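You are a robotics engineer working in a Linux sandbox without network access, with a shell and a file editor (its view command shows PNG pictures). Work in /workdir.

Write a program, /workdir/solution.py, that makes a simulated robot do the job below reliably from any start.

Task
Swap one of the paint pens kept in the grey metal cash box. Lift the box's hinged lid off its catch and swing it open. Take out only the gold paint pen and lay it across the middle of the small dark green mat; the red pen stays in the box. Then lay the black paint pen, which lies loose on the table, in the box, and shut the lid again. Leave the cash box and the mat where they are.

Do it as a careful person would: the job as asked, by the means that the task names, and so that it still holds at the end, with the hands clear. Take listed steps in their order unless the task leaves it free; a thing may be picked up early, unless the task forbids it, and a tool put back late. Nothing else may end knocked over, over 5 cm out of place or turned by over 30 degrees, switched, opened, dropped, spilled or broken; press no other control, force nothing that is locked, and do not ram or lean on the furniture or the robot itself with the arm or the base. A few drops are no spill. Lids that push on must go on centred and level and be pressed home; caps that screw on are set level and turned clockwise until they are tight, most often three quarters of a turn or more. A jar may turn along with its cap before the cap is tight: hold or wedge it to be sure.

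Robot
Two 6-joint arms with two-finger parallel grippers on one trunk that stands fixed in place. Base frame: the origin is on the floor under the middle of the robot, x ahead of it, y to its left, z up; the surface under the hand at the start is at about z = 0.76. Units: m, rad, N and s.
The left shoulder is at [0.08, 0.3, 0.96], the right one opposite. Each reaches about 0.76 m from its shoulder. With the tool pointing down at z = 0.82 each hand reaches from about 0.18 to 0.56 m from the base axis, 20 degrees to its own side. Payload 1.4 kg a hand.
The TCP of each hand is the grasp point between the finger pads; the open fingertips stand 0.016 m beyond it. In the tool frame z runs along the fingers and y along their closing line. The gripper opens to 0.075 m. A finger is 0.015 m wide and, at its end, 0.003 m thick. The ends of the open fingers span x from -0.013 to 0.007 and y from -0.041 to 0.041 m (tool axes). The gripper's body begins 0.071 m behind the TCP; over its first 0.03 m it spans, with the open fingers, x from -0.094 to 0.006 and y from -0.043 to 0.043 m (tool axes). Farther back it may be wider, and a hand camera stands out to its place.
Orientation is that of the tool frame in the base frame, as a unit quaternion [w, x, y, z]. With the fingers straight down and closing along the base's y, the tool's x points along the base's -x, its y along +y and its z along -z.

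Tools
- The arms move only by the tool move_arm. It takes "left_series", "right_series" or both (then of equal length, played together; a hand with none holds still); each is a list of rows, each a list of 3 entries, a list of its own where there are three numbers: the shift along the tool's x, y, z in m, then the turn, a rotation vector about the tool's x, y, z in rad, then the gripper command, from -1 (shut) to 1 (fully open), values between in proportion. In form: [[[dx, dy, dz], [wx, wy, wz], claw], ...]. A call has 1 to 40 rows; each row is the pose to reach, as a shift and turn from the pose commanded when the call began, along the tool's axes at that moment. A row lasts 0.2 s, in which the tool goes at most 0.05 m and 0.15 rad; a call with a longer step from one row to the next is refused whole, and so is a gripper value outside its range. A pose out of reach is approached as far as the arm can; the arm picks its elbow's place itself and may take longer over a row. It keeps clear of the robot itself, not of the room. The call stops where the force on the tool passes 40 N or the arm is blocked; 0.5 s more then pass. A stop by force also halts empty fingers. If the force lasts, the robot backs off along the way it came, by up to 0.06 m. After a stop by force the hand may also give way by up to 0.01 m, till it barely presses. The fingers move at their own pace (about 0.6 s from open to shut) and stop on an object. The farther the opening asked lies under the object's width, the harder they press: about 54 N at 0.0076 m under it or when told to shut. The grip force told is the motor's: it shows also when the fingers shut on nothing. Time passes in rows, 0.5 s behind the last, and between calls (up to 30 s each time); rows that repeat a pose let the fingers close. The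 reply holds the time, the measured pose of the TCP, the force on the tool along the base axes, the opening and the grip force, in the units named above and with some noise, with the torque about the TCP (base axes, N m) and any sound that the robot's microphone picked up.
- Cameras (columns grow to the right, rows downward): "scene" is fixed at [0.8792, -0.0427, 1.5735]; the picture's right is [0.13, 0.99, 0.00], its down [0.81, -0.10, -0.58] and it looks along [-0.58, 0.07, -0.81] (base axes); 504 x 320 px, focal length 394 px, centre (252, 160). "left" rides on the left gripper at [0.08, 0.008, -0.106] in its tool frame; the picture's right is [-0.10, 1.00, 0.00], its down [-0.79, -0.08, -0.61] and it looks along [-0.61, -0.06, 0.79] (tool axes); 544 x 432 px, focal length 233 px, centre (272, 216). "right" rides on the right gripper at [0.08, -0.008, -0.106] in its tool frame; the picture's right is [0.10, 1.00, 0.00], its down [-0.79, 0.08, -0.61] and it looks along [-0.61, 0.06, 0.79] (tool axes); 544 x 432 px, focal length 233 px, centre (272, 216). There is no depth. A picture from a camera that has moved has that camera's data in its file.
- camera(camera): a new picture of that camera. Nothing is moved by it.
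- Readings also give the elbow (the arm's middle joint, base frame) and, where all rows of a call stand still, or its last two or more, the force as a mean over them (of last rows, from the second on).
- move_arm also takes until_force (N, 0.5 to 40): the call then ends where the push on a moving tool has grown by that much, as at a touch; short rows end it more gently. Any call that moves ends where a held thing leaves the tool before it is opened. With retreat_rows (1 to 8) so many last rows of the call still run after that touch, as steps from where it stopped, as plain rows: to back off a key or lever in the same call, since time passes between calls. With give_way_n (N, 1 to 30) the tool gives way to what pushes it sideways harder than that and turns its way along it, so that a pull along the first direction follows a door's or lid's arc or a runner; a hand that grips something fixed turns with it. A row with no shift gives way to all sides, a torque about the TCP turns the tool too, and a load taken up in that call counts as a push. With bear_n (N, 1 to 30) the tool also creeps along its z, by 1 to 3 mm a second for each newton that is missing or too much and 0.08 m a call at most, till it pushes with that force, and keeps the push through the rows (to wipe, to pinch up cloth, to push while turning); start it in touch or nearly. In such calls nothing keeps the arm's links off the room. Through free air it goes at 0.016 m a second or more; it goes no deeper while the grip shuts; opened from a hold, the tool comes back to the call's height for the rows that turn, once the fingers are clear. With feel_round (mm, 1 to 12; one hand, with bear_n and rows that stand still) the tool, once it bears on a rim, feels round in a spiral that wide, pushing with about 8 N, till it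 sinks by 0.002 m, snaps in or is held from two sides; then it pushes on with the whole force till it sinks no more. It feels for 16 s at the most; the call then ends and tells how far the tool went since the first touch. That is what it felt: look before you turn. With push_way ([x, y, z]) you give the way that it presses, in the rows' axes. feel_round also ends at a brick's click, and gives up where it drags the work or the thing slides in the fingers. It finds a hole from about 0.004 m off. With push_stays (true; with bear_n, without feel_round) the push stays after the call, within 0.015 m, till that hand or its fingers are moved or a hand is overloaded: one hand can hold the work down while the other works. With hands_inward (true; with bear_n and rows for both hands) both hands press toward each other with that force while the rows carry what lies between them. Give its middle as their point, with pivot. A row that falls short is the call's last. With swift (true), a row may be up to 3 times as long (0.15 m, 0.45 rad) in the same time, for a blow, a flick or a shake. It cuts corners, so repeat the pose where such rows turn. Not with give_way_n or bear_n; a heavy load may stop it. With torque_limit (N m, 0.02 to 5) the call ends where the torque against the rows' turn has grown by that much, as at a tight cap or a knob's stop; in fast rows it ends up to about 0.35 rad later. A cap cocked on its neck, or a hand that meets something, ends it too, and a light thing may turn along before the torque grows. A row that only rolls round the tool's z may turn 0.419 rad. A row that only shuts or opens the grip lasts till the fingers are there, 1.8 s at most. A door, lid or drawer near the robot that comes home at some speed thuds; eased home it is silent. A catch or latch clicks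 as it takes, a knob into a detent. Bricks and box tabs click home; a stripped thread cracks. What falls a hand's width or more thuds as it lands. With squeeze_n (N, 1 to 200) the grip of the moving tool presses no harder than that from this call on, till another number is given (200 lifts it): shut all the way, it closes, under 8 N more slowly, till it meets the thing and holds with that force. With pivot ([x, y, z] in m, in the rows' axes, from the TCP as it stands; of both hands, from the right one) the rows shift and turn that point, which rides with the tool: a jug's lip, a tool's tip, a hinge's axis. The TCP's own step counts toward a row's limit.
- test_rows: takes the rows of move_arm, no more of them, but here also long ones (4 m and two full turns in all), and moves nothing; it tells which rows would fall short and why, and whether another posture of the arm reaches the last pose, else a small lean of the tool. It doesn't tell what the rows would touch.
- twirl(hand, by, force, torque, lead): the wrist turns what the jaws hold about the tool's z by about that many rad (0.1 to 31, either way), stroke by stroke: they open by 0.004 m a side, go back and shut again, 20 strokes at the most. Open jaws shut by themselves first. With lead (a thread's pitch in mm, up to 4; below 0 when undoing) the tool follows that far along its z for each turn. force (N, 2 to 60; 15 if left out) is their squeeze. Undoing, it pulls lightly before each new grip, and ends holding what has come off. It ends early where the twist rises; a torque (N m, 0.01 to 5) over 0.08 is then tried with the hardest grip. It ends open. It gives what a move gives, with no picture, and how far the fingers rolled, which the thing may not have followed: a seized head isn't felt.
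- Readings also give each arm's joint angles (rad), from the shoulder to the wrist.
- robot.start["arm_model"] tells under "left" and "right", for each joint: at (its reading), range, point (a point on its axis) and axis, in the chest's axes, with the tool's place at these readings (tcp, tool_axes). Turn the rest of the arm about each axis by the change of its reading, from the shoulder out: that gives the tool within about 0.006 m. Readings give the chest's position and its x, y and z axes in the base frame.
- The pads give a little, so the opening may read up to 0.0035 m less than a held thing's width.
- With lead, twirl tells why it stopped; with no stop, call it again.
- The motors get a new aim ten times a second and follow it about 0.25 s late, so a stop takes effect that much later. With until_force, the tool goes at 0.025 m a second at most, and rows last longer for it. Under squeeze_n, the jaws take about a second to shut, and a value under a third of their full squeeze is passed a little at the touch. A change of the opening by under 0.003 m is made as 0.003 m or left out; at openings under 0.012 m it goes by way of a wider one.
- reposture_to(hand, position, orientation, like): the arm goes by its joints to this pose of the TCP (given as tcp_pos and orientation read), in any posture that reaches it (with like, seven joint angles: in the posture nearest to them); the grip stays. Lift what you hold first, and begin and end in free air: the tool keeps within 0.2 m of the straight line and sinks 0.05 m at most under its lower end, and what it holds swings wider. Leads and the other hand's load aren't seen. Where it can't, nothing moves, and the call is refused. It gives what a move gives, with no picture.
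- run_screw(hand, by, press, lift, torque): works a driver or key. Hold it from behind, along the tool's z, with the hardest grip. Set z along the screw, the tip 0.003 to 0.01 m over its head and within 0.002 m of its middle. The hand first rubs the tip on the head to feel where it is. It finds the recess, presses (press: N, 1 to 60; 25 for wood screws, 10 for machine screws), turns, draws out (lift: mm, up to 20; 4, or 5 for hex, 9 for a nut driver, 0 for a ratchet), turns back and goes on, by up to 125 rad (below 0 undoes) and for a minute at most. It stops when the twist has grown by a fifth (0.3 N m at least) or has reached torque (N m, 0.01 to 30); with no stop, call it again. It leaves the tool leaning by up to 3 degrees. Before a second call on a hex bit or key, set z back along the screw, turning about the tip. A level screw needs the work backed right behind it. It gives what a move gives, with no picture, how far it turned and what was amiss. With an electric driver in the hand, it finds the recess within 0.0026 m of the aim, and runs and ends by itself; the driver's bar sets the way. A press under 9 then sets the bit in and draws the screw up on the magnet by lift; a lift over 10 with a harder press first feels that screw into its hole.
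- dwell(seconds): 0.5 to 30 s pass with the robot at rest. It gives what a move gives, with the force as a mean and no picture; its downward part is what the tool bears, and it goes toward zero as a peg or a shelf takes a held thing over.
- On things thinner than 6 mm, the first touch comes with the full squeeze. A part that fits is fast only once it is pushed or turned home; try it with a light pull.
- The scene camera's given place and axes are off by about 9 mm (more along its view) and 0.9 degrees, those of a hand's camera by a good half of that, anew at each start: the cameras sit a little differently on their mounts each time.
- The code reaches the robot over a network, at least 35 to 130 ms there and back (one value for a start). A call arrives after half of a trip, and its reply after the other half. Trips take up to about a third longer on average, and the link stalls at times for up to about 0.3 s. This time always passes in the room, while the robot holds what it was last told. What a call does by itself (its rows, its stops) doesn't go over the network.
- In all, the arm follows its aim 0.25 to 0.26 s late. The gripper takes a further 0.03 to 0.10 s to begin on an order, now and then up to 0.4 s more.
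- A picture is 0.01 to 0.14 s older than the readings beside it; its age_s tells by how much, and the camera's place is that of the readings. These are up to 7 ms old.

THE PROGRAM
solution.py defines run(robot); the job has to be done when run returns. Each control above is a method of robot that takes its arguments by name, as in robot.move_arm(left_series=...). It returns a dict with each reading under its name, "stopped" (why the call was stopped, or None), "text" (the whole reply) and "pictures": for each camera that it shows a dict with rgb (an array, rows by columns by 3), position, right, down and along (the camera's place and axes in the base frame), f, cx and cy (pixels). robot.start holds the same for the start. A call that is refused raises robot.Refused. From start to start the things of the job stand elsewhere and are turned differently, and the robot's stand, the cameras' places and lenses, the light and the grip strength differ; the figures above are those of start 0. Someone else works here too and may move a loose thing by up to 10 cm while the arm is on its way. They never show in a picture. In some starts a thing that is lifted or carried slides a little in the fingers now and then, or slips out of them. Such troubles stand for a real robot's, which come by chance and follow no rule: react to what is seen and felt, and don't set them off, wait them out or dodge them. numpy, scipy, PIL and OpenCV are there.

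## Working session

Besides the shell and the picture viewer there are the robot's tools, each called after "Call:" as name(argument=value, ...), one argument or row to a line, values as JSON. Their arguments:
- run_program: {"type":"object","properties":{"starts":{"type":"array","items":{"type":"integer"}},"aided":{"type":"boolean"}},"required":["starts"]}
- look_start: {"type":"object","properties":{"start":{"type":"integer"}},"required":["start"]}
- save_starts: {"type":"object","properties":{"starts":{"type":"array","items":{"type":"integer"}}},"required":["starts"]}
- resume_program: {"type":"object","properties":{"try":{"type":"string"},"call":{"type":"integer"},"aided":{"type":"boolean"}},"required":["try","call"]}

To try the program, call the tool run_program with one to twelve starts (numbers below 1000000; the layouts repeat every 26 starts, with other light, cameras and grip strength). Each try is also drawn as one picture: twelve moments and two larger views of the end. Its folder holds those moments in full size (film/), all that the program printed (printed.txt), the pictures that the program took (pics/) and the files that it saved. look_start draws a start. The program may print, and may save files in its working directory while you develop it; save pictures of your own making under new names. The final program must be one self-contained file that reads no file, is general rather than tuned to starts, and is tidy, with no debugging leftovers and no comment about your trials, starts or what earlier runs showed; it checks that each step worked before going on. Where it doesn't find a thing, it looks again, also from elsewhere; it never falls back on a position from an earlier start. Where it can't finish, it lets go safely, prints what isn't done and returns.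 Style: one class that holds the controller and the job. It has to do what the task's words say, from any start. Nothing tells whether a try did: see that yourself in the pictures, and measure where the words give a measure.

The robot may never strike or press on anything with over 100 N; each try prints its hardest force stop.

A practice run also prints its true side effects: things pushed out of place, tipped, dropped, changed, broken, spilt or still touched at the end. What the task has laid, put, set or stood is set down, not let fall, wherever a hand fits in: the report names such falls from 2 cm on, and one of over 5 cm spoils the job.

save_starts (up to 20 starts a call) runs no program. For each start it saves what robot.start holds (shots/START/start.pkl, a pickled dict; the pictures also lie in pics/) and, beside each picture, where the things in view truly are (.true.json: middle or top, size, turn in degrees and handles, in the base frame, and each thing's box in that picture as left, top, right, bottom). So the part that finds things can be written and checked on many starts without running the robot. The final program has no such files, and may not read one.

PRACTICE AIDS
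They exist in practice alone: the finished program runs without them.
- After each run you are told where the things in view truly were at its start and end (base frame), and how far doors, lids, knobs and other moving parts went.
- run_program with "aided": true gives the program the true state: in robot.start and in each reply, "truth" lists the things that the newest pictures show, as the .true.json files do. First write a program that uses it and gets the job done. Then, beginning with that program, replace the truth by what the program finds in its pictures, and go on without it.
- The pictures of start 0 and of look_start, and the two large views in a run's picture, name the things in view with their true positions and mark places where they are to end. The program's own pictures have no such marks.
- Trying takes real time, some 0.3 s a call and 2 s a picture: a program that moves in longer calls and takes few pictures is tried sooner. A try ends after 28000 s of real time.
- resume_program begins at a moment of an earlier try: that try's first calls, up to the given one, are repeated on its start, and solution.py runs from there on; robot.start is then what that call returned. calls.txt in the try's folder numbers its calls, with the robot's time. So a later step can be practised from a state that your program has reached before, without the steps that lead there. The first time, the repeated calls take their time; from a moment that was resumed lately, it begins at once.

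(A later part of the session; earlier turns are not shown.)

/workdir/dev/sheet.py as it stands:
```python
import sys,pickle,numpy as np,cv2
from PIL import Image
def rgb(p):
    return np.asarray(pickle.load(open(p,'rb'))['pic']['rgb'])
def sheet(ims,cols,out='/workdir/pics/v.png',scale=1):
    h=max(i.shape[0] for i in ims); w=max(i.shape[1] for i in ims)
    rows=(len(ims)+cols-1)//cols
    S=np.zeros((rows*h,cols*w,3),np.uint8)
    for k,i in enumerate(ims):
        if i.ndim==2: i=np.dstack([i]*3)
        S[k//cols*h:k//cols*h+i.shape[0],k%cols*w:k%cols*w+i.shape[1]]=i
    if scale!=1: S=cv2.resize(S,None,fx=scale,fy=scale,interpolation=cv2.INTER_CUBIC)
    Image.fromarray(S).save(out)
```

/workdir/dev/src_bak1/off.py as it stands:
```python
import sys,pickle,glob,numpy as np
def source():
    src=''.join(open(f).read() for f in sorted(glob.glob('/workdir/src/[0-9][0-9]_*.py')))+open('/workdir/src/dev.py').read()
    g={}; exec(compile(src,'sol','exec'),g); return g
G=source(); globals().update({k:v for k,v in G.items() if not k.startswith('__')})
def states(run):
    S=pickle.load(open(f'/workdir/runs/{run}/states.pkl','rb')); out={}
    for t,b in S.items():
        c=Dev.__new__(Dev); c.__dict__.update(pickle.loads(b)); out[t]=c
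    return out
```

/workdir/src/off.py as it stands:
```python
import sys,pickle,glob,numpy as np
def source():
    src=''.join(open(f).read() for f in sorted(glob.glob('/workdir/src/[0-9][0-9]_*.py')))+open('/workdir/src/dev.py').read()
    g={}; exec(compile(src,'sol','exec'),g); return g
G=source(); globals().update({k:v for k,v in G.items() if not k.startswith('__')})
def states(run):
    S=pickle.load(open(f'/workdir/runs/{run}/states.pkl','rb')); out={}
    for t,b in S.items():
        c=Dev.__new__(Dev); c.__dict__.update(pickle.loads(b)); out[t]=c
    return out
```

```bash
cd /workdir/src; cat 02_vision.py
```

```text
def block(length, width, corner, levels):
    """The corner points of a rounded block, from levels of (height, inset)."""
    return np.array([[sx * (length / 2 - inset - dx), sy * (width / 2 - inset - dy), z]
                     for z, inset in levels for sx in (-1, 1) for sy in (-1, 1)
                     for dx, dy in ((0, corner), (0.3 * corner, 0.3 * corner), (corner, 0))])


SHUT_BOX = block(0.247, 0.168, 0.008, [(0, 0.007), (0.054, 0), (0.072, 0.001), (0.08, 0.008)])
OPEN_BOX = block(0.247, 0.168, 0.008, [(0, 0.007), (0.053, 0)])
MAT = block(0.08, 0.05, 0, [(0.002, 0)])
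PLATE = np.array([[x, y, z] for x in (-0.094, 0.008) for y in (-0.075, 0.075) for z in (-0.062, -0.1)])


def finger(gap, side):
    """Points along the three edges of one finger from its tip up, in the tool frame."""
    return np.array([[x, side * (gap / 2 + y), TIP[2] - up] for up in np.arange(0, 0.085, 0.006)
                     for x, y in ((0.007, 0), (0.007, np.interp(up, [0, 0.03, 0.07], [0.003, 0.007, 0.023])),
                                  (-0.007 - 0.75 * up, 0))])


def project(view, points):
    rays = points - view["position"]
    scale = view["f"] / np.maximum(rays @ view["along"], 0.01)
    return np.stack([view["cx"] - 0.5 + scale * (rays @ view["right"]),
                     view["cy"] - 0.5 + scale * (rays @ view["down"])], -1)


def sample(image, pixels):
    return cv2.remap(image, np.float32(pixels), None, cv2.INTER_LINEAR, borderValue=np.nan)


def tints(view):
    """The logarithms of red, green and blue against those of the table."""
    image = cv2.GaussianBlur(np.float32(view["rgb"]), (0, 0), 0.7) + 6
    low, high = np.percentile(image[..., 1], [80, 95])
    table = np.median(image[(image[..., 1] >= low) & (image[..., 1] <= high)], axis=0)
    return np.moveaxis(np.log(image / table), 2, 0)


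def unhidden(view, image):
    return np.float32(np.where(view.get("hidden", False), np.nan, image))


def evidence(view, colour):
    """For each pixel, from -1 to 1, whether it has this colour."""
    red, green, blue = tints(view)
    if colour == "grey":
        score = np.clip((blue - red - 0.12 * green - 0.085) / 0.05, -1, 1) * np.clip(green / 0.3 + 4.5, 0, 1)
    elif colour == "green":
        score = np.min([2 * green - red - blue - 0.15, green - red + 0.08, green - blue - 0.03,
                        -green - 0.55], axis=0) / 0.1
    elif colour == "gold":
        score = np.minimum(green - blue - 0.35, red - green + 0.05) / 0.15
    elif colour == "red":
        score = (red - green - 0.55) / 0.2
    else:
        against = cv2.morphologyEx(green, cv2.MORPH_BLACKHAT, np.ones((31, 31)))
        score = np.min([-green - 1.1, against - 0.45, 0.6 - 2 * abs(green - red)], axis=0) / 0.2
    return unhidden(view, np.clip(score, -1, 1))


def from_above(view, score, centre, reach, pitch):
    """The score as it lies on the level plane through the centre, and the points of that plane."""
    steps = np.arange(-reach, reach, pitch)
    points = centre + np.stack(np.meshgrid(steps, steps, [0.0]), -1)[:, :, 0]
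    return np.nan_to_num(sample(score, project(view, points))), points


def best_patch(view, score, centre, reach, length, width):
    """The rectangle near the centre that stands out most: its contrast, middle and yaw."""
    pitch = min(width / 6, length / 25)
    plan, points = from_above(view, score, centre, reach + length / 2, pitch)
    steps = pitch * np.arange(-round(0.7 * length / pitch), round(0.7 * length / pitch) + 1)
    x, y = np.meshgrid(steps, steps)
    near = np.linalg.norm(points - centre, axis=2) < reach
    best = (-np.inf,)
    for yaw in range(-90, 90, 5):
        c, s = np.cos(np.radians(yaw)), np.sin(np.radians(yaw))
        beyond = np.maximum(abs(c * x + s * y) - length / 2, abs(c * y - s * x) - width / 2)
        inside, around = beyond < 0, (beyond > 0.002) & (beyond < 0.002 + 0.1 * length)
        match = cv2.filter2D(plan, -1, np.float32(inside / inside.sum() - around / around.sum()) / 2)
        spot = np.unravel_index(np.argmax(np.where(near, match, -1)), match.shape)
        best = max(best, (match[spot], yaw, spot))
    return best[0], points[best[2]], best[1]


def fit_outline(view, solid, centre, yaw, steps):
    """Shift and turn a solid on the table until its outline lies on edges: contrast, centre, yaw."""
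    red, green, blue = tints(view)
    shade = unhidden(view, 3 * (blue - red) - green)
    centre = np.r_[centre[:2], TABLE]
    for step in steps:
        corners = solid @ turn("z", yaw).T
        hull = cv2.convexHull(np.float32(project(view, centre + corners)), returnPoints=False)[:, 0]
        rim, inward = [], []
        for a, b in zip(corners[hull], np.roll(corners[hull], -1, 0)):
            du, dv = project(view, centre + b) - project(view, centre + a)
            count = round(np.linalg.norm(b - a) / 0.005)
            rim += [a + (b - a) * (i + 0.5) / count for i in range(count)]
            inward += [np.array([-dv, du]) / np.hypot(du, dv)] * count
        width = max(step * view["f"] / np.linalg.norm(centre - view["position"]), 1.0)
        soft = cv2.GaussianBlur(shade, (2 * round(width) + 1,) * 2, 0.6 * width)
        shifts = step * np.stack(np.meshgrid(range(-6, 7), range(-6, 7), [0]), -1).reshape(-1, 1, 3)
        best = (-np.inf,)
        for swing in np.degrees(step * np.arange(-4, 5) / np.abs(solid).max()):
            pixels = project(view, centre + shifts + rim @ turn("z", swing).T)
            inner, outer = (sample(soft, pixels + side * width * np.array(inward)) for side in (1, -1))
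            contrast = np.tanh(np.nan_to_num(inner - outer) / 0.5).mean(1)
            best = max(best, (contrast.max(), swing, np.argmax(contrast)))
        centre, yaw = centre + shifts[best[2], 0], yaw + best[1]
    return best[0], centre, yaw


def find_box(view, centre, reach):
    """The shut cash box's centre and yaw."""
    contrast, middle, yaw = best_patch(view, evidence(view, "grey"), np.r_[centre[:2], TABLE + 0.075],
                                       reach, 0.25, 0.17)
    return fit_outline(view, SHUT_BOX, middle, yaw, (0.005, 0.002))[1:] if contrast > 0.25 else None


def find_mat(view, centre, reach):
    """The two ends of the mat's short middle line."""
    pen = cv2.dilate(np.uint8(evidence(view, "gold") > 0), np.ones((7, 7))) > 0
    view = {**view, "hidden": pen | view.get("hidden", False)}
    contrast, middle, yaw = best_patch(view, evidence(view, "green"), np.r_[centre[:2], TABLE],
                                       reach, 0.08, 0.05)
    if contrast < 0.25:
        return None
    _, middle, yaw = fit_outline(view, MAT, middle, yaw, (0.002, 0.001))
    return middle + np.outer([-0.025, 0.025], turn("z", yaw)[:, 1])


def find_pen(view, colour, centre, reach):
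    """The two ends of what shows of a pen near the centre, the one nearer the camera first."""
    score = evidence(view, colour)
    contrast, middle, yaw = best_patch(view, score, centre, reach, PEN, 0.012)
    if contrast < 0.3:
        return None
    plan, points = from_above(view, score, middle, 0.7 * PEN, 0.001)
    along = turn("z", yaw)[:, 0]
    for _ in range(2):
        band = np.abs((points - middle) @ np.cross(UP, along)) < 0.01
        pieces = cv2.morphologyEx(np.uint8(band & (plan > 0)), cv2.MORPH_CLOSE, np.ones((7, 7)))
        count, labels, stats, _ = cv2.connectedComponentsWithStats(pieces)
        if count < 2:
            return None
        body = points[labels == 1 + np.argmax(stats[1:, cv2.CC_STAT_AREA])]
        middle = body.mean(0)
        along = np.linalg.svd(body - middle, full_matrices=False)[2][0]
    ends = middle + np.outer(np.percentile((body - middle) @ along, [0.2, 99.8]), along)
    return ends[np.argsort(np.linalg.norm(ends - view["position"], axis=1))]
```

```bash
cd /workdir/src; cat 20_sight.py 30_catch.py 40_lid.py
```

```text
    # ------------------------------------------------------------------ sight

    def picture(self, camera):
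        return dict(self.robot.camera(camera=camera)["pictures"][camera])

    def scene_view(self):
        view = self.picture("scene")
        view["position"] = view["position"] + self.skew
        return view

    def hand_view(self):
        """A picture from the right hand, its camera's place corrected and the gripper masked."""
        view = self.picture("right")
        position, axes = self.pose("right")
        view["position"] = view["position"] + axes @ self.mount - self.datum["right"]
        hidden = np.zeros(view["rgb"].shape[:2], np.uint8)
        fingers = [finger(self.gap("right"), side) for side in (-1, 1)]
        for part in [points[:18] for points in fingers] + [points[15:] for points in fingers] + [PLATE]:
            cv2.fillConvexPoly(hidden, cv2.convexHull(np.int32(project(view, position + part @ axes.T))), 1)
        view["hidden"] = cv2.dilate(hidden, np.ones((5, 5))) > 0
        return view

    def fit_mount(self, view, dark):
        """Correct the right camera's place by where the open fingertips show; true if they fit."""
        position, axes = self.pose("right")
        tips = position + np.array([[0.007, -0.039, 0.013], [0.007, 0.039, 0.013]]) @ axes.T
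        labels = cv2.connectedComponents(np.uint8(dark))[1]
        shown = []
        for u, v in np.int32(project(view, tips)):
            window = labels[v - 30:v + 45, u - 30:u + 30]
            if not window[-5:].any():
                return False
            rows, columns = np.nonzero(window == 1 + np.bincount(window[-5:].ravel())[1:].argmax())
            shown.append([u - 30 + columns[rows < rows.min() + 3].mean(), v - 30.5 + rows.min()])
        fit = least_squares(lambda shift: (project(view, tips - axes @ shift) - shown).ravel(), np.zeros(3))
        if np.abs(fit.fun).max() > 2 or np.linalg.norm(fit.x) > 0.035:
            return False
        self.mount = fit.x
        return True

    def sight_fingers(self):
        """Draw the hands back, and tell the right fingers from the changing ground behind them."""
        dark = tints(self.robot.start["pictures"]["right"])[1] < -1.1
        for shift in ([0, 0, 0], [0.05, 0.08, 0], [0.1, -0.04, 0]):
            self.glide({**self.rest, "right": (self.rest["right"][0] + shift, DOWN)})
            view = self.picture("right")
            dark &= tints(view)[1] < -1.1
            if self.fit_mount(view, dark):
                return

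    def rise(self, height=CARRY):
        """Draw the right fingertips straight up to a height."""
        self.glide({"right": placed([*self.point("right")[:2], height], self.pose("right")[1])}, step=0.02)
        self.realign()

    def hover(self, point, axes):
        """Bring the right fingertips to a point, passing over the box's walls on the way."""
        stations = [placed(point, axes)]
        here = self.point("right")
        if not alike(([*here[:2], point[2]], self.aim["right"][1]), (point, axes), 0.035):
            if here[2] < CARRY - 0.02:
                self.rise()
            if point[2] < CARRY:
                stations.insert(0, placed([*point[:2], CARRY], axes))
        self.glide(*[{"right": station} for station in stations])
        self.realign()

    def vantage(self, point, height):
        """The most upright pose of the right hand in which its camera sees round a point."""
        return self.reachable("right", [
            placed([point[0] - 0.003 * (tilt - 5), point[1], TABLE + height], pointing(0, tilt, tilt / 3))
            for tilt in range(0, 50, 5)], OVER_TABLE)

    def look_at(self, point, height=0.12):
        self.claw["right"] = 1.0 if not self.holding() else self.claw["right"]
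        position, axes = self.vantage(point, height)
        self.hover(position + axes @ TIP, axes)
        return self.hand_view()

    def clear_view(self):
        """A picture of the scene with the right hand out of the way."""
        self.hover(self.rest["right"][0] + DOWN @ TIP, DOWN)
        return self.scene_view()

    def locate_box(self):
        """Find the shut box from afar, then place it from close above."""
        afar = find_box(self.picture("scene"), BENCH + [0, 0.15, 0], 0.3)
        guesses = [] if afar is None else [afar[0]]
        guesses += [np.array([0.48, y, TABLE]) for y in (0.0, 0.12)]
        for guess in guesses:
            for _ in range(3):
                near = find_box(self.look_at(guess + [-0.05, -0.02, 0], 0.145), guess, 0.13)
                if near is None:
                    break
                moved, (guess, yaw) = np.linalg.norm(near[0] - guess), near
                if moved < 0.03:
                    if afar is not None and np.linalg.norm(guess - afar[0]) < 0.06 and abs(yaw - afar[1]) < 8:
                        self.skew, yaw = guess - afar[0], afar[1]
                    self.box_centre, self.box_axes = guess, turn("z", yaw)
                    return
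        raise RuntimeError("the cash box is not to be seen")

    def spot(self, thing, view, centre, reach):
        """Look for a pen or the mat in one picture, and note where it is."""
        centre = np.r_[centre[:2], self.ground(centre) + PEN_RADIUS]
        ends = find_mat(view, centre, reach) if thing == "mat" else find_pen(view, thing, centre, reach)
        if ends is not None:
            self.seen[thing] = ends
        return ends is not None

    def middle(self, thing):
        return self.seen[thing].mean(0)

    def look_into_box(self):
        """Place the open box and the red pen as the right camera sees them; gives the picture."""
        view = self.look_at(self.on_box(-0.04, -0.02, 0))
        if self.spot("red", view, self.box_centre, 0.1):
            _, centre, yaw = fit_outline(view, OPEN_BOX, self.box_centre,
                                         azimuth_of(self.box_axes[:, 0]), (0.004, 0.002))
            self.tray = centre, turn("z", yaw)
        return view

    def in_tray(self, points, margin=0.0):
        x, y, _ = np.abs((points - self.tray[0]) @ self.tray[1]).T
        return np.all((x < 0.121 + margin) & (y < 0.081 + margin))

    def ground(self, point):
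        """The height of the table, or of the box's floor, under a point."""
        return TABLE + 0.004 * (self.tray is None or self.in_tray(point))

    def confirm(self, thing):
        """Look from above at where a thing was seen last; gives the picture if it shows there."""
        for _ in range(3):
            guess = self.middle(thing)
            view = self.look_into_box() if self.in_tray(guess) else self.look_at(guess)
            if not self.spot(thing, view, guess, 0.14):
                return None
            if np.linalg.norm(self.middle(thing) - guess) < 0.04:
                break
        return view

    def survey(self, thing):
        """Find a thing where it was, else anywhere; gives a picture of it from above."""
        looks = [self.scene_view, self.look_into_box]
        looks += [lambda place=place: self.look_at(place, 0.18) for place in VANTAGES]
        looks += [self.clear_view]
        view = self.confirm(thing) if thing in self.seen else None
        for look in looks:
            if view is not None:
                break
            if self.spot(thing, look(), BENCH, 0.33):
                view = self.confirm(thing)
        if view is None:
            raise RuntimeError(f"the {thing}{' pen' * (thing != 'mat')} is not to be seen")
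        return view

    # ------------------------------------------------------------------ the catch

    def on_box(self, x, y, z):
        """A point given in the box's frame: x along it, y from the lock to the hinge, z up."""
        return self.box_centre + self.box_axes @ [x, y, z]

    def in_box(self, point):
        return self.box_axes.T @ (point - self.box_centre)

    def blade(self, roll):
        """Right hand facing the lock, one edge of its lower finger raised by roll degrees."""
        roll, pitch, skew = np.radians([roll, 15 + 0.45 * roll, 11])
        edge = np.array([np.sqrt(np.cos(roll) ** 2 - np.sin(skew) ** 2), -np.sin(skew), np.sin(roll)])
        azimuth = np.arctan2(edge[1], edge[0]) + np.arccos(np.tan(pitch) * edge[2] / np.hypot(*edge[:2]))
        along = np.cos(pitch) * np.array([np.cos(azimuth), np.sin(azimuth), -np.tan(pitch)])
        return self.box_axes @ np.array([-edge, np.cross(along, -edge), along]).T

    def backing(self, point):
        """Left hand behind the box, its open fingers as square to the rear wall as reach allows."""
        poses = [placed(self.on_box(*point), self.box_axes @ pointing(90 + yaw, -54))
                 for yaw in range(0, 25, 4)]
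        return self.reachable("left", poses, BEHIND_BOX)

    def clamp(self, *stages):
        """Squeeze the box between the hands, by stages of (squeeze, lift, roll); gives the contacts."""
        backing = self.backing(self.rear)[1]
        self.glide(*[{"right": self.pushing("right", self.on_box(*self.front), self.blade(roll),
                                            self.box_axes @ [0, squeeze, lift], HEEL),
                      "left": self.pushing("left", self.on_box(*self.rear), backing,
                                           self.box_axes @ [0, -squeeze, -0.14 * squeeze])}
                     for squeeze, lift, roll in stages], step=0.012, swing=0.07)
        self.note(f"clamp {stages[-1]}")
        return self.in_box(self.point("right", HEEL)), self.in_box(self.point("left"))

    def beside_box(self, clearance, height):
        return {"right": placed(self.on_box(LEVER_X, -WALL - clearance, height), self.blade(0), HEEL),
                "left": self.backing([LEVER_X, WALL + clearance, height + 0.004])}

    def close_in(self):
        """Bring the hands to either side of the box, the right finger below the lid's lip."""
        self.claw = {hand: 1.0 for hand in HANDS}
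        self.travel(self.beside_box(0.06, 0.11), {"right": BEFORE_BOX, "left": BEHIND_BOX})
        self.glide(self.beside_box(0.05, 0.04))
        self.settle(self.beside_box(0.035, 0.04))
        self.front = np.array([LEVER_X, -WALL - 0.035, 0.04])
        self.rear = np.array([LEVER_X, WALL + 0.035, 0.044])

    def touch_walls(self):
        """Creep in from both sides, too lightly to slide the box, until both hands touch it."""
        for squeeze in (2.8, 5.0):
            for _ in range(16):
                front, rear = self.clamp((squeeze, 0, 0))
                moved = max(front[1] - self.front[1], self.rear[1] - rear[1])
                self.front[1], self.rear[1] = front[1], rear[1]
                if moved < 0.001:
                    break
        if abs(self.rear[1] - self.front[1] - 2 * WALL) > 0.025:
            raise RuntimeError("the hands do not meet the cash box")
        shift = np.array([0, (self.front[1] + self.rear[1]) / 2, 0])
        self.box_centre = self.on_box(*shift)
        self.front, self.rear = self.front - shift, self.rear - shift

    def seat_finger(self):
        """Raise the right finger, just off the wall, until the lip stops it."""
        wall = self.front[1]
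        self.front[1] = wall - 0.004
        self.clamp((0, 0, 0))
        for _ in range(8):
            front, _ = self.clamp((0, 4.5, 0))
            risen, self.front[2] = front[2] - self.front[2], front[2]
            if risen < 0.001:
                break
        self.front[1] = wall

    def lever_catch(self, squeeze):
        """Roll the finger between the wall's top edge and the lip; true if the lid then lifts."""
        wall, back, seat = self.front[1], self.rear[1], self.front[2]
        for share in (0.5, 1.0):
            front, rear = self.clamp((share * squeeze, 3.5, 0))
            flex = (front[1] - self.front[1] + self.rear[1] - rear[1]) / 2
            self.front[1] += flex
            self.rear[1] -= flex
        pressed = front[1]
        front, _ = self.clamp((squeeze, 3, 10), (squeeze, 3, 20))
        if abs(front[2] - seat - 0.002) < 0.009 and front[1] < pressed + 0.008:
            stages, roll = [(0.9 * squeeze, 3, 28), (0.75 * squeeze, 3, 35), (0.6 * squeeze, 3.5, 41)], 41
        else:
            stages, roll = [], 20
            self.front[2] = max(front[2], seat)
        front, _ = self.clamp(*stages, (0.3 * squeeze, 4.5, roll), (1.0, 4.5, roll))
        self.front[1], self.rear[1] = wall, back
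        for _ in range(6):
            if front[2] > seat + 0.02:
                return True
            self.front[2] = front[2]
            front, _ = self.clamp((2.0, 4.5, roll))
        self.front[2] = 0.04
        self.clamp((0, 0, roll))
        self.clamp((0, 0, 0))
        return False

    def release_catch(self):
        """Lift the lid off its catch and prop it on the right finger."""
        self.close_in()
        for squeeze in (15, 20, 25, 25):
            self.touch_walls()
            self.seat_finger()
            wall, seat = self.front[1:]
            if self.lever_catch(squeeze):
                self.front[1:] = wall + 0.012, seat + 0.018
                self.clamp((2.0, 2.5, 25))
                self.front[1:] = wall + 0.018, seat + 0.022
                self.clamp((1.5, 2.5, 5))
                return
        raise RuntimeError("the lid does not come off its catch")

    # ------------------------------------------------------------------ the lid

    def on_lid(self, angle, x, radius, height):
        """A point of the lid, by its distance from the hinge and its height over the rim."""
        return self.on_box(*(HINGE + turn("x", -angle) @ [x, -radius, height]))

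    def under_lid(self, angle):
        """The right hand's pose with its lower finger bearing the lid from inside."""
        share = np.clip((angle - PROPPED) / 30, 0, 1)
        axes = rotmat(self.box_axes @ np.radians([19 * share, 0, 0])) @ self.blade(5)
        return placed(self.on_lid(angle, LEVER_X, 0.152 - 0.006 * share, LID_DEPTH * share ** 2),
                      axes, HEEL)

    def behind_lid(self, angle, away=0.0):
        """The left hand's pose with its shut fingers on the outside of the raised lid."""
        return placed(self.on_lid(angle, -0.02, 0.14, LID_DEPTH + 0.004 + away),
                      self.box_axes @ pointing(-45, 60))

    def sweep(self, hand, pose_at, start, end, pace=3.0):
        angles = np.linspace(start, end, int(abs(end - start) / pace) + 2)[1:]
        self.glide(*[{hand: pose_at(angle)} for angle in angles])
        self.note(f"sweep {hand} {end}")

    def open_lid(self):
        """Push the propped lid over its balance point and ease it onto its stop."""
        self.glide({"left": self.backing([LEVER_X, WALL + 0.03, 0.06])},
                   {"left": self.backing([LEVER_X, WALL + 0.05, 0.12])})
        self.claw["left"] = -0.9
        self.travel({"left": self.behind_lid(97)}, {"left": BEHIND_LID})
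        self.sweep("right", self.under_lid, PROPPED, 89)
        self.sweep("left", self.behind_lid, 97, 116, 2.0)

    def at_handle(self, angle, away=0.0, lift=0.0):
        """The left hand's command at the lid's handle, pulling the lid up with lift newtons."""
        swing = self.box_axes @ turn("x", -angle)
        return self.pushing("left", self.on_lid(angle, 0, HINGE[1], 0.031 + away),
                            swing @ pointing(0, 35), swing @ [0, 0, lift])

    def lower_lid(self):
        """Tip the lid over onto the right finger and let it down on that; gives its angle."""
        self.sweep("left", self.behind_lid, 116, 68, 2.0)
        self.sweep("right", self.under_lid, 64, 22)
        tip, axes = self.in_box(self.point("right", HEEL)), self.box_axes.T @ self.pose("right")[1]
        rim = tip - axes[:, 2] * (tip[1] + 0.077) / axes[1, 2]
        return np.degrees(np.arcsin((rim[2] - HINGE[2]) / 0.17))

    def take_handle(self, angle):
        """Grip the handle of the lowered lid with the left hand; true if it is between the fingers."""
        self.claw["left"] = 0.2
        self.travel({"left": self.at_handle(angle, 0.06)})
        for push in (2.0, 4.0):
            self.settle({"left": self.at_handle(angle, 0.025)})
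            self.glide({"left": self.at_handle(angle, -0.003, -push)}, step=0.01, hold=1)
            self.set_gap("left", 0.005)
            self.note(f"handle {self.gap('left')} {self.now['left_grasp_force']}")
            if 0.006 < self.gap("left") < 0.012:
                return True
            self.set_gap("left", 0.06)
        self.glide({"left": self.at_handle(angle, 0.04)})
        return False

    def shut_lid(self, angle):
        """Take the lowered lid off the right finger, set it on its catch and press it home."""
        if self.take_handle(angle):
            self.sweep("left", lambda a: self.at_handle(a, lift=5.0), angle, angle + 7, 2.0)
            angle += 7
        position, axes = self.pose("right")
        self.glide({"right": (position + self.box_axes @ [0, -0.085, 0.004], axes)}, step=0.02)
        self.sweep("left", lambda a: self.at_handle(a, lift=2.0), angle, 0, 2.0)
        for push in (10.0, 20.0, 32.0):
            pressing = {"left": self.at_handle(0, lift=-push)}
            self.glide(pressing, pressing, pressing, {"left": self.at_handle(0)}, step=0.012)
            if self.clicked:
                break
        self.set_gap("left", 0.04)
        self.glide({"left": self.at_handle(0, 0.05)})
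        self.note("shut")
```

```bash
cd /workdir/src; cat 50_pens.py 60_job.py dev.py t11.py
```

```text
    # ------------------------------------------------------------------ planning for the pens

    def room(self, points):
        """How far points stay from the box's walls and its open lid, the least along the last axis."""
        local = (points - self.tray[0]) @ self.tray[1]
        x, y, z = np.moveaxis(local, -1, 0)
        walls = np.hypot(np.maximum(abs(x) - 0.121, abs(y) - 0.081), np.maximum(z - 0.053, 0))
        on_lid = (local - HINGE) @ turn("x", -105) - [0, -0.086, 0.013]
        lid = np.linalg.norm(np.maximum(abs(on_lid) - [0.121, 0.083, 0.01], 0), axis=-1)
        return np.minimum(walls, lid).min(-1) - 0.003

    def other_pens(self, colour):
        """The axis of each other pen, without its rounded ends."""
        return [ends + (ends[::-1] - ends) * PEN_RADIUS / PEN
                for thing, ends in self.seen.items() if thing not in (colour, "mat")]

    def clearance(self, colour, tips, axes, gap, pen=np.zeros((0, 3))):
        """The room round the hand, and the pen in it, with the fingertips at each of these points."""
        hand = (np.r_[finger(gap, -1), finger(gap, 1), PLATE] - TIP) @ axes.T
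        jaws = (np.array([[x, y, TIP[2]] for x in (-0.013, -0.003, 0.007)
                          for y in np.linspace(-1, 1, 7) * (gap / 2 + 0.003)]) - TIP) @ axes.T
        rooms = [distance_to(ends, tips[:, None] + np.r_[jaws, pen]).min(1) - PEN_RADIUS
                 for ends in self.other_pens(colour)]
        return np.min([self.room(tips[:, None] + np.r_[hand, pen])] + rooms, axis=0)

    def tilts(self):
        """Tilts and their costs: a held pen stays nearly level, another is taken as it will be laid."""
        if self.holding():
            return [(0.8 * abs(change), self.tilt + change) for change in (0, -5, 5, -10, 10)]
        return [(0.6 * max(self.tilt - tilt, 0), tilt) for tilt in TILTS]

    def cheapest(self, choices):
        """Of choices (cost, fingertips, angles), the easiest in reach: fingertips, axes, angles."""
        def effort(choice):
            cost, point, (azimuth, tilt, roll) = choice
            change = np.linalg.norm(rotvec(pointing(azimuth, tilt, roll) @ self.aim["right"][1].T))
            return (cost + 0.1 * tilt + 0.15 * abs(roll) + change + 15 * min(change, 0.1)
                    + 0.015 * angle_between(azimuth, azimuth_of(point - SHOULDER)))

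        for _, point, angles in sorted(choices, key=effort):
            axes = pointing(*angles)
            high, low = (placed([*point[:2], height], axes) for height in (CARRY, TABLE - 0.01))
            if all(self.reaches("right", pose, OVER_TABLE) for pose in (high, low)) and self.permits(
                    [high] + [self.straining("right", low, torques=share * FRICTION) for share in WOBBLE[:2]]):
                return point, axes, angles
        raise RuntimeError("a pen's place is out of the right arm's reach")

    def permits(self, path):
        """Whether the right arm follows these poses without meeting the robot itself."""
        text = self.robot.test_rows(right_series=self.rows("right", path))["text"]
        self.note("test " + text)
        return "short" not in text

    def plan_grip(self, colour):
        """Where to take a pen: near one end, and so that the closing jaws draw it off a neighbour."""
        choices = []
        for sense in (1, -1):
            first, last = self.seen[colour][::sense]
            length = np.linalg.norm(last - first)
            along = (last - first) / length
            across = np.cross(UP, along)
            line = np.linspace(first, last, 12)
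            shy = -sum(np.sign((ends.mean(0) - first) @ across) for ends in self.other_pens(colour)
                       if distance_to(ends, line).min() < 0.025)
            unseen = max(0.93 * PEN - length, 0) if sense == 1 else 0
            for stubs in (np.arange(0.012 - unseen, 0.05, 0.002), np.arange(0.055, 0.085, 0.005) - unseen):
                tips = np.r_[first[:2], self.ground(first)] + 0.003 * shy * across + np.outer(stubs, along)
                for (cost, tilt), roll in product(self.tilts(), (0, -8, 8, -16, 16)):
                    angles = azimuth_of(along) + 3 * shy, tilt, roll
                    rooms = self.clearance(colour, tips + 0.004 * UP, pointing(*angles), PEN_GAP)
                    costs = cost + 60 * abs(stubs + unseen - STUB) - 1000 * np.minimum(rooms, 0.01)
                    choices.append((costs.min(), tips[np.argmin(costs)], angles))
        return self.cheapest(choices)

    def plan_probe(self, point, angles):
        """A free spot near a planned grip, for the shut fingers to feel the ground on."""
        shifts = np.array(list(product((0, 0.02), (-0.04, -0.032, -0.024, 0.024, 0.032, 0.04), [0])))
        tips = point + shifts @ turn("z", angles[0]).T
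        rooms = self.clearance(None, tips + 0.004 * UP, pointing(*angles), 0)
        costs = 30 * np.linalg.norm(shifts, axis=1) - 1000 * np.minimum(rooms, 0.018)
        return self.cheapest([(cost, tip, angles) for cost, tip in zip(costs, tips)])

    def pen_points(self, azimuth):
        """Points along the held pen, from the fingertips."""
        return np.outer(np.linspace(0, PEN, 15) - self.stub, turn("z", azimuth)[:, 0])

    def plan_on_mat(self):
        """Where to hold the pen for it to lie over the mat's middle, as squarely as there is room."""
        choices = []
        for aside in range(-180, 180, 10):
            azimuth = azimuth_of(self.seen["mat"][1] - self.seen["mat"][0]) + aside
            pen = self.pen_points(azimuth)
            point = self.middle("mat") - pen.mean(0) + 0.004 * UP
            for (cost, tilt), roll in product(self.tilts(), (0, -8, 8)):
                room = self.clearance("gold", point[None], pointing(azimuth, tilt, roll), LOOSE_GAP, pen)[0]
                choices.append((cost + 0.3 * abs((aside + 90) % 180 - 90) - 1000 * min(room, 0.012),
                                point, (azimuth, tilt, roll)))
        return self.cheapest(choices)

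    def plan_in_box(self):
        """Where to hold the pen for it to lie along the box's floor, beside the red one."""
        centre, axes = self.tray
        azimuth = azimuth_of(axes[:, 0])
        sideways = np.arange(-0.06, 0.06, 0.002)
        choices = []
        for x, (cost, tilt), roll in product((-0.025, -0.015, 0.0), self.tilts(), (0, -6, 6, 12)):
            tips = centre + [[x - PEN / 2 + self.stub, y, 0.008] for y in sideways] @ axes.T
            rooms = self.clearance("black", tips, pointing(azimuth, tilt, roll), LOOSE_GAP, self.pen_points(azimuth))
            costs = cost + 30 * sideways - 500 * np.minimum(rooms, 0.02)
            choices.append((costs.min(), tips[np.argmin(costs)], (azimuth, tilt, roll)))
        return self.cheapest(choices)

    # ------------------------------------------------------------------ handling the pens

    def holding(self):
        return self.claw["right"] == -1.0 and 0.006 < self.gap("right") < 0.02

    def carrying(self, colour):
        """Note that the pen is at the hand, or under it if lost; true if it is still held."""
        self.seen[colour] = self.point("right") + self.pen_points(heading(self.pose("right")[1]))[[0, -1]]
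        return self.holding()

    def over(self, point, axes, height):
        """The right hand's pose with its fingers' lowest corner at a height over the ground at a point."""
        corners = np.r_[finger(self.gap("right"), -1), finger(self.gap("right"), 1)] @ axes.T
        return np.r_[(point - axes @ TIP)[:2], self.ground(point) + height - corners[:, 2].min()], axes

    def sink(self, point, axes, height):
        """Settle at a height over a point; gives the height reached."""
        goal = self.over(point, axes, height)
        self.settle({"right": goal})
        self.note(f"sink {height:.4f} {(self.pose('right')[0] - goal[0]).round(4)}")
        return height + self.pose("right")[0][2] - goal[0][2]

    def touch_down(self, point, axes, height):
        """Sink by short steps from a height until the hand bears; gives the height at which it does."""
        for wanted in np.arange(height, -0.03, -0.004):
            reached = self.sink(point, axes, wanted)
            if reached > wanted + 0.004:
                return reached
        raise RuntimeError("the right hand does not find the table")

    def shift_datum(self, error):
        """Take account of the right hand's height reading too high by this much."""
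        self.datum["right"] = self.datum["right"] + error * UP
        self.aim["right"] = self.aim["right"][0] - error * UP, self.aim["right"][1]

    def line_up(self, colour, low):
        """Hover over a pen until its picture and the plan agree; gives the plan."""
        plan = self.plan_grip(colour)
        for _ in range(4):
            point, axes, _ = plan
            self.claw["right"] = claw_for(PEN_GAP)
            self.hover(point + 0.06 * UP, axes)
            if low:
                self.sink(point, axes, 0.024)
            view = self.hand_view()
            if not self.spot(colour, view, self.middle(colour), 0.1):
                break
            if self.in_tray(point):
                self.spot("red", view, self.middle("red"), 0.03)
            plan = self.plan_grip(colour)
            if alike(plan, (point, axes), 0.015 if low else 0.025):
                return plan
        return None

    def feel_ground(self, point, angles):
        """Touch the ground beside a grip, since the camera places things by their height."""
        spot, axes, _ = self.plan_probe(point, angles)
        self.claw["right"] = -0.9
        self.hover(spot + 0.05 * UP, axes)
        self.shift_datum(self.touch_down(spot, axes, 0.016))
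        self.note(f"datum {self.datum['right'][2]:.4f}")
        self.rise(TABLE + 0.05)

    def pick_up(self, colour, plan_place):
        """Take a pen that has just been seen from above; true if it is then held clear."""
        self.tilt, self.stub = 0, STUB
        self.tilt = plan_place()[2][1]
        plan = self.line_up(colour, low=False)
        if plan:
            self.feel_ground(plan[0], plan[2])
            plan = self.line_up(colour, low=True)
        if not plan:
            return False
        point, axes, (azimuth, self.tilt, _) = plan
        self.sink(point, axes, 0.018)
        if self.sink(point, axes, 0.004) > 0.0085:
            return False
        self.set_gap("right", LOOSE_GAP, squeeze_n=20)
        self.sink(point, axes, self.touch_down(point, axes, -0.004) + 0.0005)
        self.set_gap("right", 0.0)
        self.note(f"grip {self.gap('right')} {self.now['right_grasp_force']} {(self.point('right') - point).round(4)}")
        if not self.holding():
            self.set_gap("right", PEN_GAP)
            return False
        self.stub = max((point - self.seen[colour]) @ turn("z", azimuth)[:, 0])
        self.rise()
        return self.carrying(colour)

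    def release(self):
        """Draw the loosened fingers up off a pen that lies on the ground."""
        self.set_gap("right", LOOSE_GAP)
        self.note("pen laid")
        self.rise()

    def measure_stub(self, view):
        """See how far the gold pen sticks out behind the fingers."""
        lengths = np.arange(0, PEN, 0.001)
        back = -turn("z", heading(self.pose("right")[1]))[:, 0]
        line = self.point("right") + 0.003 * UP + np.outer(lengths, back)
        shows = sample(evidence(view, "gold"), project(view, line)[None])[0] > 0
        if shows.sum() > 3:
            self.stub = lengths[shows].max()
            self.note(f"stub {self.stub}")

    def lay_on_mat(self):
        """Carry the gold pen over the mat, looking again from ever lower, and lay it down."""
        plan, stage = self.plan_on_mat(), 0
        for _ in range(12):
            point, axes, _ = plan
            self.hover(np.r_[point[:2], TABLE + 0.04 if stage else CARRY], axes)
            if stage == 2 and self.holding():
                height = self.touch_down(point, axes, 0.018)
                self.shift_datum(height - 0.003 if self.holding() else 0)
                self.rise(TABLE + 0.025)
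            if stage >= 2:
                self.sink(point, axes, 0.009)
            if not self.carrying("gold"):
                return
            view = self.hand_view()
            self.measure_stub(view)
            if not self.spot("mat", view, self.middle("mat"), 0.13) and stage < 2:
                self.survey("mat")
            plan = self.plan_on_mat()
            if stage >= 2 and alike(plan, (point, axes), 0.002 * stage):
                self.glide({"right": self.over(point, axes, -0.001)}, step=0.005)
                return self.release()
            stage = stage + 1 if alike(plan, (point, axes), 0.025) else 1
        raise RuntimeError("the gold pen cannot be set down on the mat")

    def lay_in_box(self):
        """Carry the black pen over the box and lay it down beside the red one."""
        for _ in range(3):
            point, axes, _ = self.plan_in_box()
            self.hover(np.r_[point[:2], TABLE + 0.05], axes)
            height = self.holding() and self.touch_down(point, axes, 0.018)
            if not self.carrying("black"):
                return
            if height < 0.02:
                self.sink(point, axes, height)
                return self.release()
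            self.rise()
            self.look_into_box()
        raise RuntimeError("the black pen cannot be set down in the box")

    # ------------------------------------------------------------------ the job

    def open_box(self):
        """Open the lid; the red pen in plain view shows that it stands open."""
        for _ in range(3):
            self.locate_box()
            self.release_catch()
            self.open_lid()
            self.glide({"right": self.under_lid(55)})
            self.travel({"right": self.vantage(self.on_box(-0.04, -0.02, 0), 0.12)}, {"right": OVER_TABLE})
            view = self.look_into_box()
            if self.tray is not None:
                self.spot("gold", view, self.box_centre, 0.1)
                return
            self.withdraw()
        raise RuntimeError("the lid does not stay open")

    def take_out_gold(self):
        """Move the gold pen until it lies over the middle of the mat."""
        self.survey("black")
        self.survey("mat")
        for attempt in range(8):
            view = self.survey("gold")
            if not self.in_tray(self.middle("gold")) and self.spot("mat", view, self.middle("gold"), 0.05):
                off = np.linalg.norm((self.middle("gold") - self.middle("mat"))[:2])
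                self.note(f"off {off}")
                if off < 0.008 + 0.002 * attempt:
                    return
            if self.pick_up("gold", self.plan_on_mat):
                self.lay_on_mat()
        raise RuntimeError("the gold pen does not get onto the middle of the mat")

    def put_in_black(self):
        """Move the black pen until it lies in the box, with the red one."""
        self.look_into_box()
        for _ in range(8):
            self.survey("black")
            if self.in_tray(self.seen["black"], 0.006):
                return
            if self.pick_up("black", self.plan_in_box):
                self.lay_in_box()
        raise RuntimeError("the black pen does not get into the box")

    def shut_box(self):
        self.shift_datum(-self.datum["right"][2])
        self.travel({"right": self.under_lid(55)}, {"right": BEFORE_BOX})
        self.glide({"right": self.under_lid(64)})
        self.clicked = False
        self.shut_lid(self.lower_lid())
        self.withdraw()
        if not self.clicked:
            raise RuntimeError("the lid's catch has not clicked")

    def withdraw(self):
        """Draw both hands back along their fingers and take them to rest."""
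        self.glide({hand: (position - 0.04 * axes[:, 2] + 0.03 * UP, axes)
                    for hand, (position, axes) in self.aim.items()})
        self.claw = {hand: 1.0 for hand in HANDS}
        self.travel(self.rest, {hand: OVER_TABLE for hand in HANDS})

    def let_go(self):
        """Set a held pen down where it is and take the hands clear."""
        if self.holding():
            self.touch_down(self.point("right"), self.pose("right")[1], self.point("right")[2] - TABLE)
            self.set_gap("right", LOOSE_GAP)
        if self.pose("right")[1][2, 2] < -0.8:
            self.rise()
        self.withdraw()

    def swap(self):
        steps = [("find the fingers in the hand's camera", self.sight_fingers),
                 ("open the cash box", self.open_box),
                 ("lay the gold pen across the mat", self.take_out_gold),
                 ("lay the black pen in the box", self.put_in_black),
                 ("shut the lid", self.shut_box)]
        for index, (_, step) in enumerate(steps):
            try:
                step()
            except (RuntimeError, self.robot.Refused) as trouble:
                print(f"Stopped: {trouble}. Not done:", "; ".join(name for name, _ in steps[index:]))
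                with suppress(RuntimeError, self.robot.Refused):
                    self.let_go()
                return
        print("The gold pen lies across the mat, the black pen is in the box and the lid is shut.")


import pickle, base64
np.set_printoptions(precision=4, suppress=True, linewidth=170)
class Dev(PenSwap):
    def __init__(self, robot, state=None):
        if state:
            self.__dict__.update(pickle.loads(base64.b64decode(state))); self.robot=robot; self.now={**self.now,**robot.start}
        else:
            super().__init__(robot); self.calls=0; self.seen={}
        self.states={}; self.remember(robot.start)
    def remember(self,r):
        t=r.get('truth') or []
        if isinstance(t,dict): t=t['things']
        self.last=[x for x in t if 'centre' in x]
    def truth(self,name): return [x for x in self.last if x['name']==name]
    def save(self):
        d={k:v for k,v in self.__dict__.items() if k not in('robot','states','out','buf')}; d['now']={k:v for k,v in self.now.items() if k not in('pictures',)}
        self.states[self.now['clock']]=pickle.dumps(d); pickle.dump(self.states,open('states.pkl','wb'))
    def play(self,paths,**o):
        ok=super().play(paths,**o); self.remember(self.now); self.save()
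        extra=[l for l in self.now['text'].split('\n') if not l.startswith(('stops so far','clock','left_','right_','chest','left joints','right joints'))]
        if extra: print('   ',self.now['clock'],[e[:150] for e in extra])
        return ok
    def picture(self,cam):
        r=self.robot.camera(camera=cam); self.remember(r); pic=r['pictures'][cam]; self.calls+=1
        d={k:v for k,v in {**self.now,**r}.items() if k!='pictures'}; d['pic']=dict(pic); d['box']=(getattr(self,'box_centre',None),getattr(self,'box_axes',None))
        d['mount']=self.mount; d['extra']=dict(datum=dict(self.datum),tray=self.tray,seen=dict(self.seen)); pickle.dump(d,open(f'{self.calls:02d}_{cam}.pkl','wb')); self.save(); return dict(pic)
    def state(self):
        l=self.truth('cash box lid'); b=self.truth('cash box')
        if not(l and b): return ''
        self.first=getattr(self,'first',np.array(b[0]['centre'][:2]))
        return f"lid {l[0]['now']} box {((np.array(b[0]['centre'][:2])-self.box_centre[:2])*1000).round(0)} moved {((b[0]['centre'][:2]-self.first)*1000).round()} {b[0]['yaw']} {b[0]['tilt']}"
    def push_of(self, hand, offset=TIP):
        """The force that the tool exerts, from how far the joints trail their command."""
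        (position, axes), (aim, aim_axes) = self.pose(hand), self.aim[hand]
        angles = self.angles(hand)
        here, here_axes, jacobian = self.forward(hand, angles)
        aimed = self.inverse(hand, (here + aim - position, aim_axes @ axes.T @ here_axes))[0]
        levers = jacobian[:3].T + np.cross(jacobian[3:].T, axes @ offset)
        torques = STIFFNESS * (aimed - angles)[JOINTS]
        return np.linalg.lstsq(levers / FRICTION[:, None], torques / FRICTION, rcond=None)[0]

    quiet=False
    def pens(self):
        return ' '.join(f"{t['name'][-3:]}{(np.array(t['centre'])*1000-[0,0,760]).round().astype(int).tolist()}/{t.get('yaw')}/{t.get('tilt')}" for t in self.last if t['name'] in('paint pen','small craft mat'))
    def note(self,tag):
        if self.quiet: return
        if self.tray is not None and tag.split()[0] in('sink','grip','off','pen','test','stub','datum'):
            if tag[:4]!='test' or 'short' in tag: print(f"{self.now['clock']:.1f}",tag[:30] if tag[0]=='t' else tag,self.pens() if tag[0] not in 'st' else '')
            return
        print(f"{self.now['clock']:.1f}",tag,'R',(self.in_box(self.point('right',HEEL))*1000).round(1),self.push_of('right',HEEL).round(1),'L',(self.in_box(self.point('left'))*1000).round(0),self.push_of('left').round(0),self.state())
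    def spot(self,thing,view,centre,reach):
        ok=super().spot(thing,view,centre,reach)
        if not self.quiet: print(f"{self.now['clock']:.1f} pic {self.calls} spot",thing,(self.seen[thing][:,:2]*1000).round().ravel() if ok else None)
        return ok
    def cheapest(self,ch):
        r=super().cheapest(ch)
        if not self.quiet: print('    plan',(r[0]*1000).round(),[(round(float(c[0]),1),np.round(c[2]).tolist()) for c in ch if c[1] is r[0] and c[2] is r[2]])
        return r
    def true_box(self):
        b=self.truth('cash box')[0]; self.box_centre=np.r_[b['centre'][:2],TABLE]; self.box_axes=turn('z',b['yaw'])
    def report(self):
        sys.stdout=self.out; open('log.txt','w').write(self.buf.getvalue())
        print('\n'.join(l[:170] for l in self.buf.getvalue().split('\n') if any(k in l for k in('off ','Stopped','The gold','None','grip',"['",'handle','Error','shut R'))))
import sys,io,traceback
def logged(c,f):
    c.out=sys.stdout; c.buf=sys.stdout=io.StringIO()
    try: f()
    except Exception: print(traceback.format_exc()); print(traceback.format_exc(),file=c.out)
    c.report()
def run(robot):
    c=Dev(robot); logged(c,c.swap)
```

```bash
cd /workdir; ls runs | tail -12; ls dev; cat dev/v5.py | head -50; R=$(ls -d runs/053* | tail -1); echo $R; ls runs/053*2 2>/dev/null| head
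```

```text
050_start25
051_start1
051_start20
051_start25
052_start1
052_start20
053_start11
053_start18
053_start2
053_start20
053_start25
053_start8
b1.py
b2.py
b3.py
base.py
base2.py
cmd.py
crop.py
e1.py
e10.py
e11.py
e12.py
e13.py
e14.py
e15.py
e16.py
e17.py
e18.py
e19.py
e2.py
e20.py
e21.py
e22.py
e3.py
e4.py
e5.py
e6.py
e7.py
e8.py
e9.py
ed.py
fitk.py
fo.py
fr.py
kin.py
lag.py
lay.py
m1.py
m2.py
m3.py
m4.py
mk.sh
orth.py
ov.py
r1.py
r2.py
r3.py
r4.py
r5.py
rs.py
sheet.py
src_bak1
stat.py
v1.py
v2.py
v3.py
v4.py
v5.py
v6.py
view.py
vis.py
import sys; sys.path[:0]=['/workdir/dev','/workdir/src']
from sheet import *
from off import *
run=sys.argv[1]; t0,t1=map(float,sys.argv[2:4])
for t,c in states(run).items():
    if t0<=t<=t1: print(t,(c.point('right')*1000-[0,0,760]).round(1),round(c.gap('right'),4),c.pens(),c.state()[-22:])
ims=[rgb(glob.glob(f'/workdir/runs/{run}/{int(n):02d}_*.pkl')[0]) for n in sys.argv[4:]]
if ims: sheet([np.uint8(255*(i/255.)**0.7) for i in ims],3)
runs/053_start8
01_right.pkl
02_scene.pkl
03_right.pkl
04_right.pkl
05_scene.pkl
06_right.pkl
07_scene.pkl
08_right.pkl
09_right.pkl
10_right.pkl
```

```bash
cd /workdir; grep -v "^ *test\|clamp" runs/053_start2/log.txt | cut -c1-200 | sed -n 1,70p
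```

```text
53.4 sweep right 89 R [-13.1 105.7 205.6] [ 0.2  0.8 -0.5] L [-19. 133. 186.] [ 0. -0.  0.] lid 93.6 box [-15.   7.] moved [ 2. 12.] 4.0 0
56.0 sweep left 116 R [-13.2 105.8 206. ] [ 0.2  0.7 -0.6] L [-19. 172. 172.] [-1.  0.  1.] lid 105.0 box [-15.   7.] moved [ 2. 12.] 4.0 0
61.6 pic 4 spot red [467. 131. 617. 147.]
61.6 pic 4 spot gold [419. 108. 562. 123.]
61.6 pic 5 spot black [467. -59. 302. -62.]
63.5 pic 6 spot black [311. -66. 449. -64.]
63.5 pic 7 spot mat [ 536. -198.  584. -187.]
65.5 pic 8 spot mat [ 531. -213.  579. -202.]
67.9 pic 9 spot red [468. 130. 618. 145.]
67.9 pic 9 spot gold [421. 107. 563. 121.]
    plan [ 517. -217.  764.] [(-12.0, [14.0, 5.0, 0.0])]
    plan [457. 107. 760.] [(-2.5, [3.0, 15.0, 16.0])]
70.3 pic 10 spot gold [426. 103. 569. 118.]
70.3 pic 10 spot red [469. 126. 627. 144.]
    plan [458. 103. 764.] [(-3.8, [3.0, 15.0, 16.0])]
    plan [459.  79. 764.] [(-2.6, [3.0, 15.0, 16.0])]
74.5 sink 0.0160 [-0.     -0.0026 -0.0025] 
77.3 sink 0.0120 [ 0.0015 -0.0012 -0.0016] 
80.2 sink 0.0080 [0.0008 0.0018 0.0003] 
83.2 sink 0.0040 [0.0022 0.0017 0.004 ] 
86.3 sink 0.0000 [0.0046 0.0022 0.0082] 
86.3 datum 0.0082 pen[489, 92, 10]/-86.0/90 mat[541, -217, 1]/-78.0/0 pen[386, -80, 6]/-90.0/90 pen[537, 113, 10]/-85.0/90
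    plan [458. 103. 764.] [(-3.8, [3.0, 15.0, 16.0])]
91.4 sink 0.0240 [ 0.0001 -0.0013 -0.0002] 
91.4 pic 11 spot gold [425. 101. 558. 116.]
91.4 pic 11 spot red [462. 124. 614. 141.]
    plan [454. 101. 764.] [(-0.7, [3.0, 15.0, 16.0])]
94.7 sink 0.0180 [ 0.0005 -0.0009 -0.0037] 
97.7 sink 0.0040 [ 0.0016 -0.      0.0002] 
102.4 sink -0.0040 [0.0019 0.0001 0.0039] 
105.4 sink -0.0080 [0.0034 0.0026 0.0086] 
108.4 sink 0.0011 [ 0.0013  0.0003 -0.0009] 
110.1 grip 0.0131 16.1 [0.0018 0.0001 0.0071] pen[488, 86, 10]/-95.0/90 mat[541, -217, 1]/-78.0/0 pen[386, -80, 6]/-90.0/90 pen[537, 93, 10]/-103.0/90
    plan [ 515. -217.  764.] [(-12.0, [14.0, 15.0, 0.0])]
114.4 stub 0.049 
114.4 pic 12 spot mat [ 520. -217.  568. -205.]
    plan [ 525. -216.  764.] [(-12.0, [14.0, 15.0, 0.0])]
115.8 stub 0.048 
115.8 pic 13 spot mat [ 516. -218.  565. -207.]
    plan [ 520. -218.  764.] [(-12.0, [14.0, 15.0, 0.0])]
119.8 sink 0.0180 [-0.0018 -0.0011 -0.0013] 
122.6 sink 0.0140 [-0.001  -0.0005 -0.0018] 
125.5 sink 0.0100 [-0.0015 -0.001  -0.0012] 
128.5 sink 0.0060 [-0.     -0.0015 -0.    ] 
131.3 sink 0.0020 [-0.0009 -0.0021 -0.0008] 
134.0 sink -0.0020 [0.0015 0.0004 0.0013] 
136.8 sink -0.0060 [0.0061 0.0005 0.0056] 
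141.2 sink 0.0090 [-0.001   0.0007 -0.002 ] 
141.2 stub 0.048 
141.2 pic 14 spot mat [ 520. -217.  569. -207.]
    plan [ 524. -216.  764.] [(-12.0, [12.0, 15.0, 0.0])]
145.2 sink 0.0090 [-0.001  -0.0008 -0.0021] 
145.2 stub 0.048 
145.2 pic 15 spot mat [ 519. -217.  568. -206.]
    plan [ 523. -216.  764.] [(-12.0, [12.0, 15.0, 0.0])]
147.9 pen laid pen[555, -222, 9]/-89.0/89 mat[545, -216, 1]/-78.0/0 pen[386, -80, 6]/-90.0/90 pen[537, 93, 10]/-103.0/90
150.5 pic 16 spot gold [ 488. -223.  628. -208.]
150.5 pic 16 spot mat [ 526. -216.  575. -206.]
150.5 off 0.009264987857520406 pen[555, -222, 9]/-89.0/89 mat[545, -216, 1]/-78.0/0 pen[386, -80, 6]/-90.0/90 pen[537, 93, 10]/-103.0/90
152.9 pic 17 spot red [466. 131. 607. 103.]
154.5 pic 18 spot black [312. -65. 448. -63.]
    plan [477.  86. 768.] [(-4.4, [5.0, 30.0, 0.0])]
    plan [342. -65. 760.] [(-10.0, [1.0, 30.0, 0.0])]
157.3 pic 19 spot black [304. -64. 448. -61.]
    plan [334. -64. 760.] [(-10.0, [1.0, 30.0, 0.0])]
    plan [335. -96. 760.] [(-17.0, [1.0, 30.0, 0.0])]
161.7 sink 0.0160 [ 0.0005 -0.0003 -0.0015] 
164.2 sink 0.0120 [ 0.0002 -0.003  -0.0017] 
166.8 sink 0.0080 [ 0.     -0.0029 -0.0015] 
169.4 sink 0.0040 [-0.0016 -0.0019 -0.0024] 
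```

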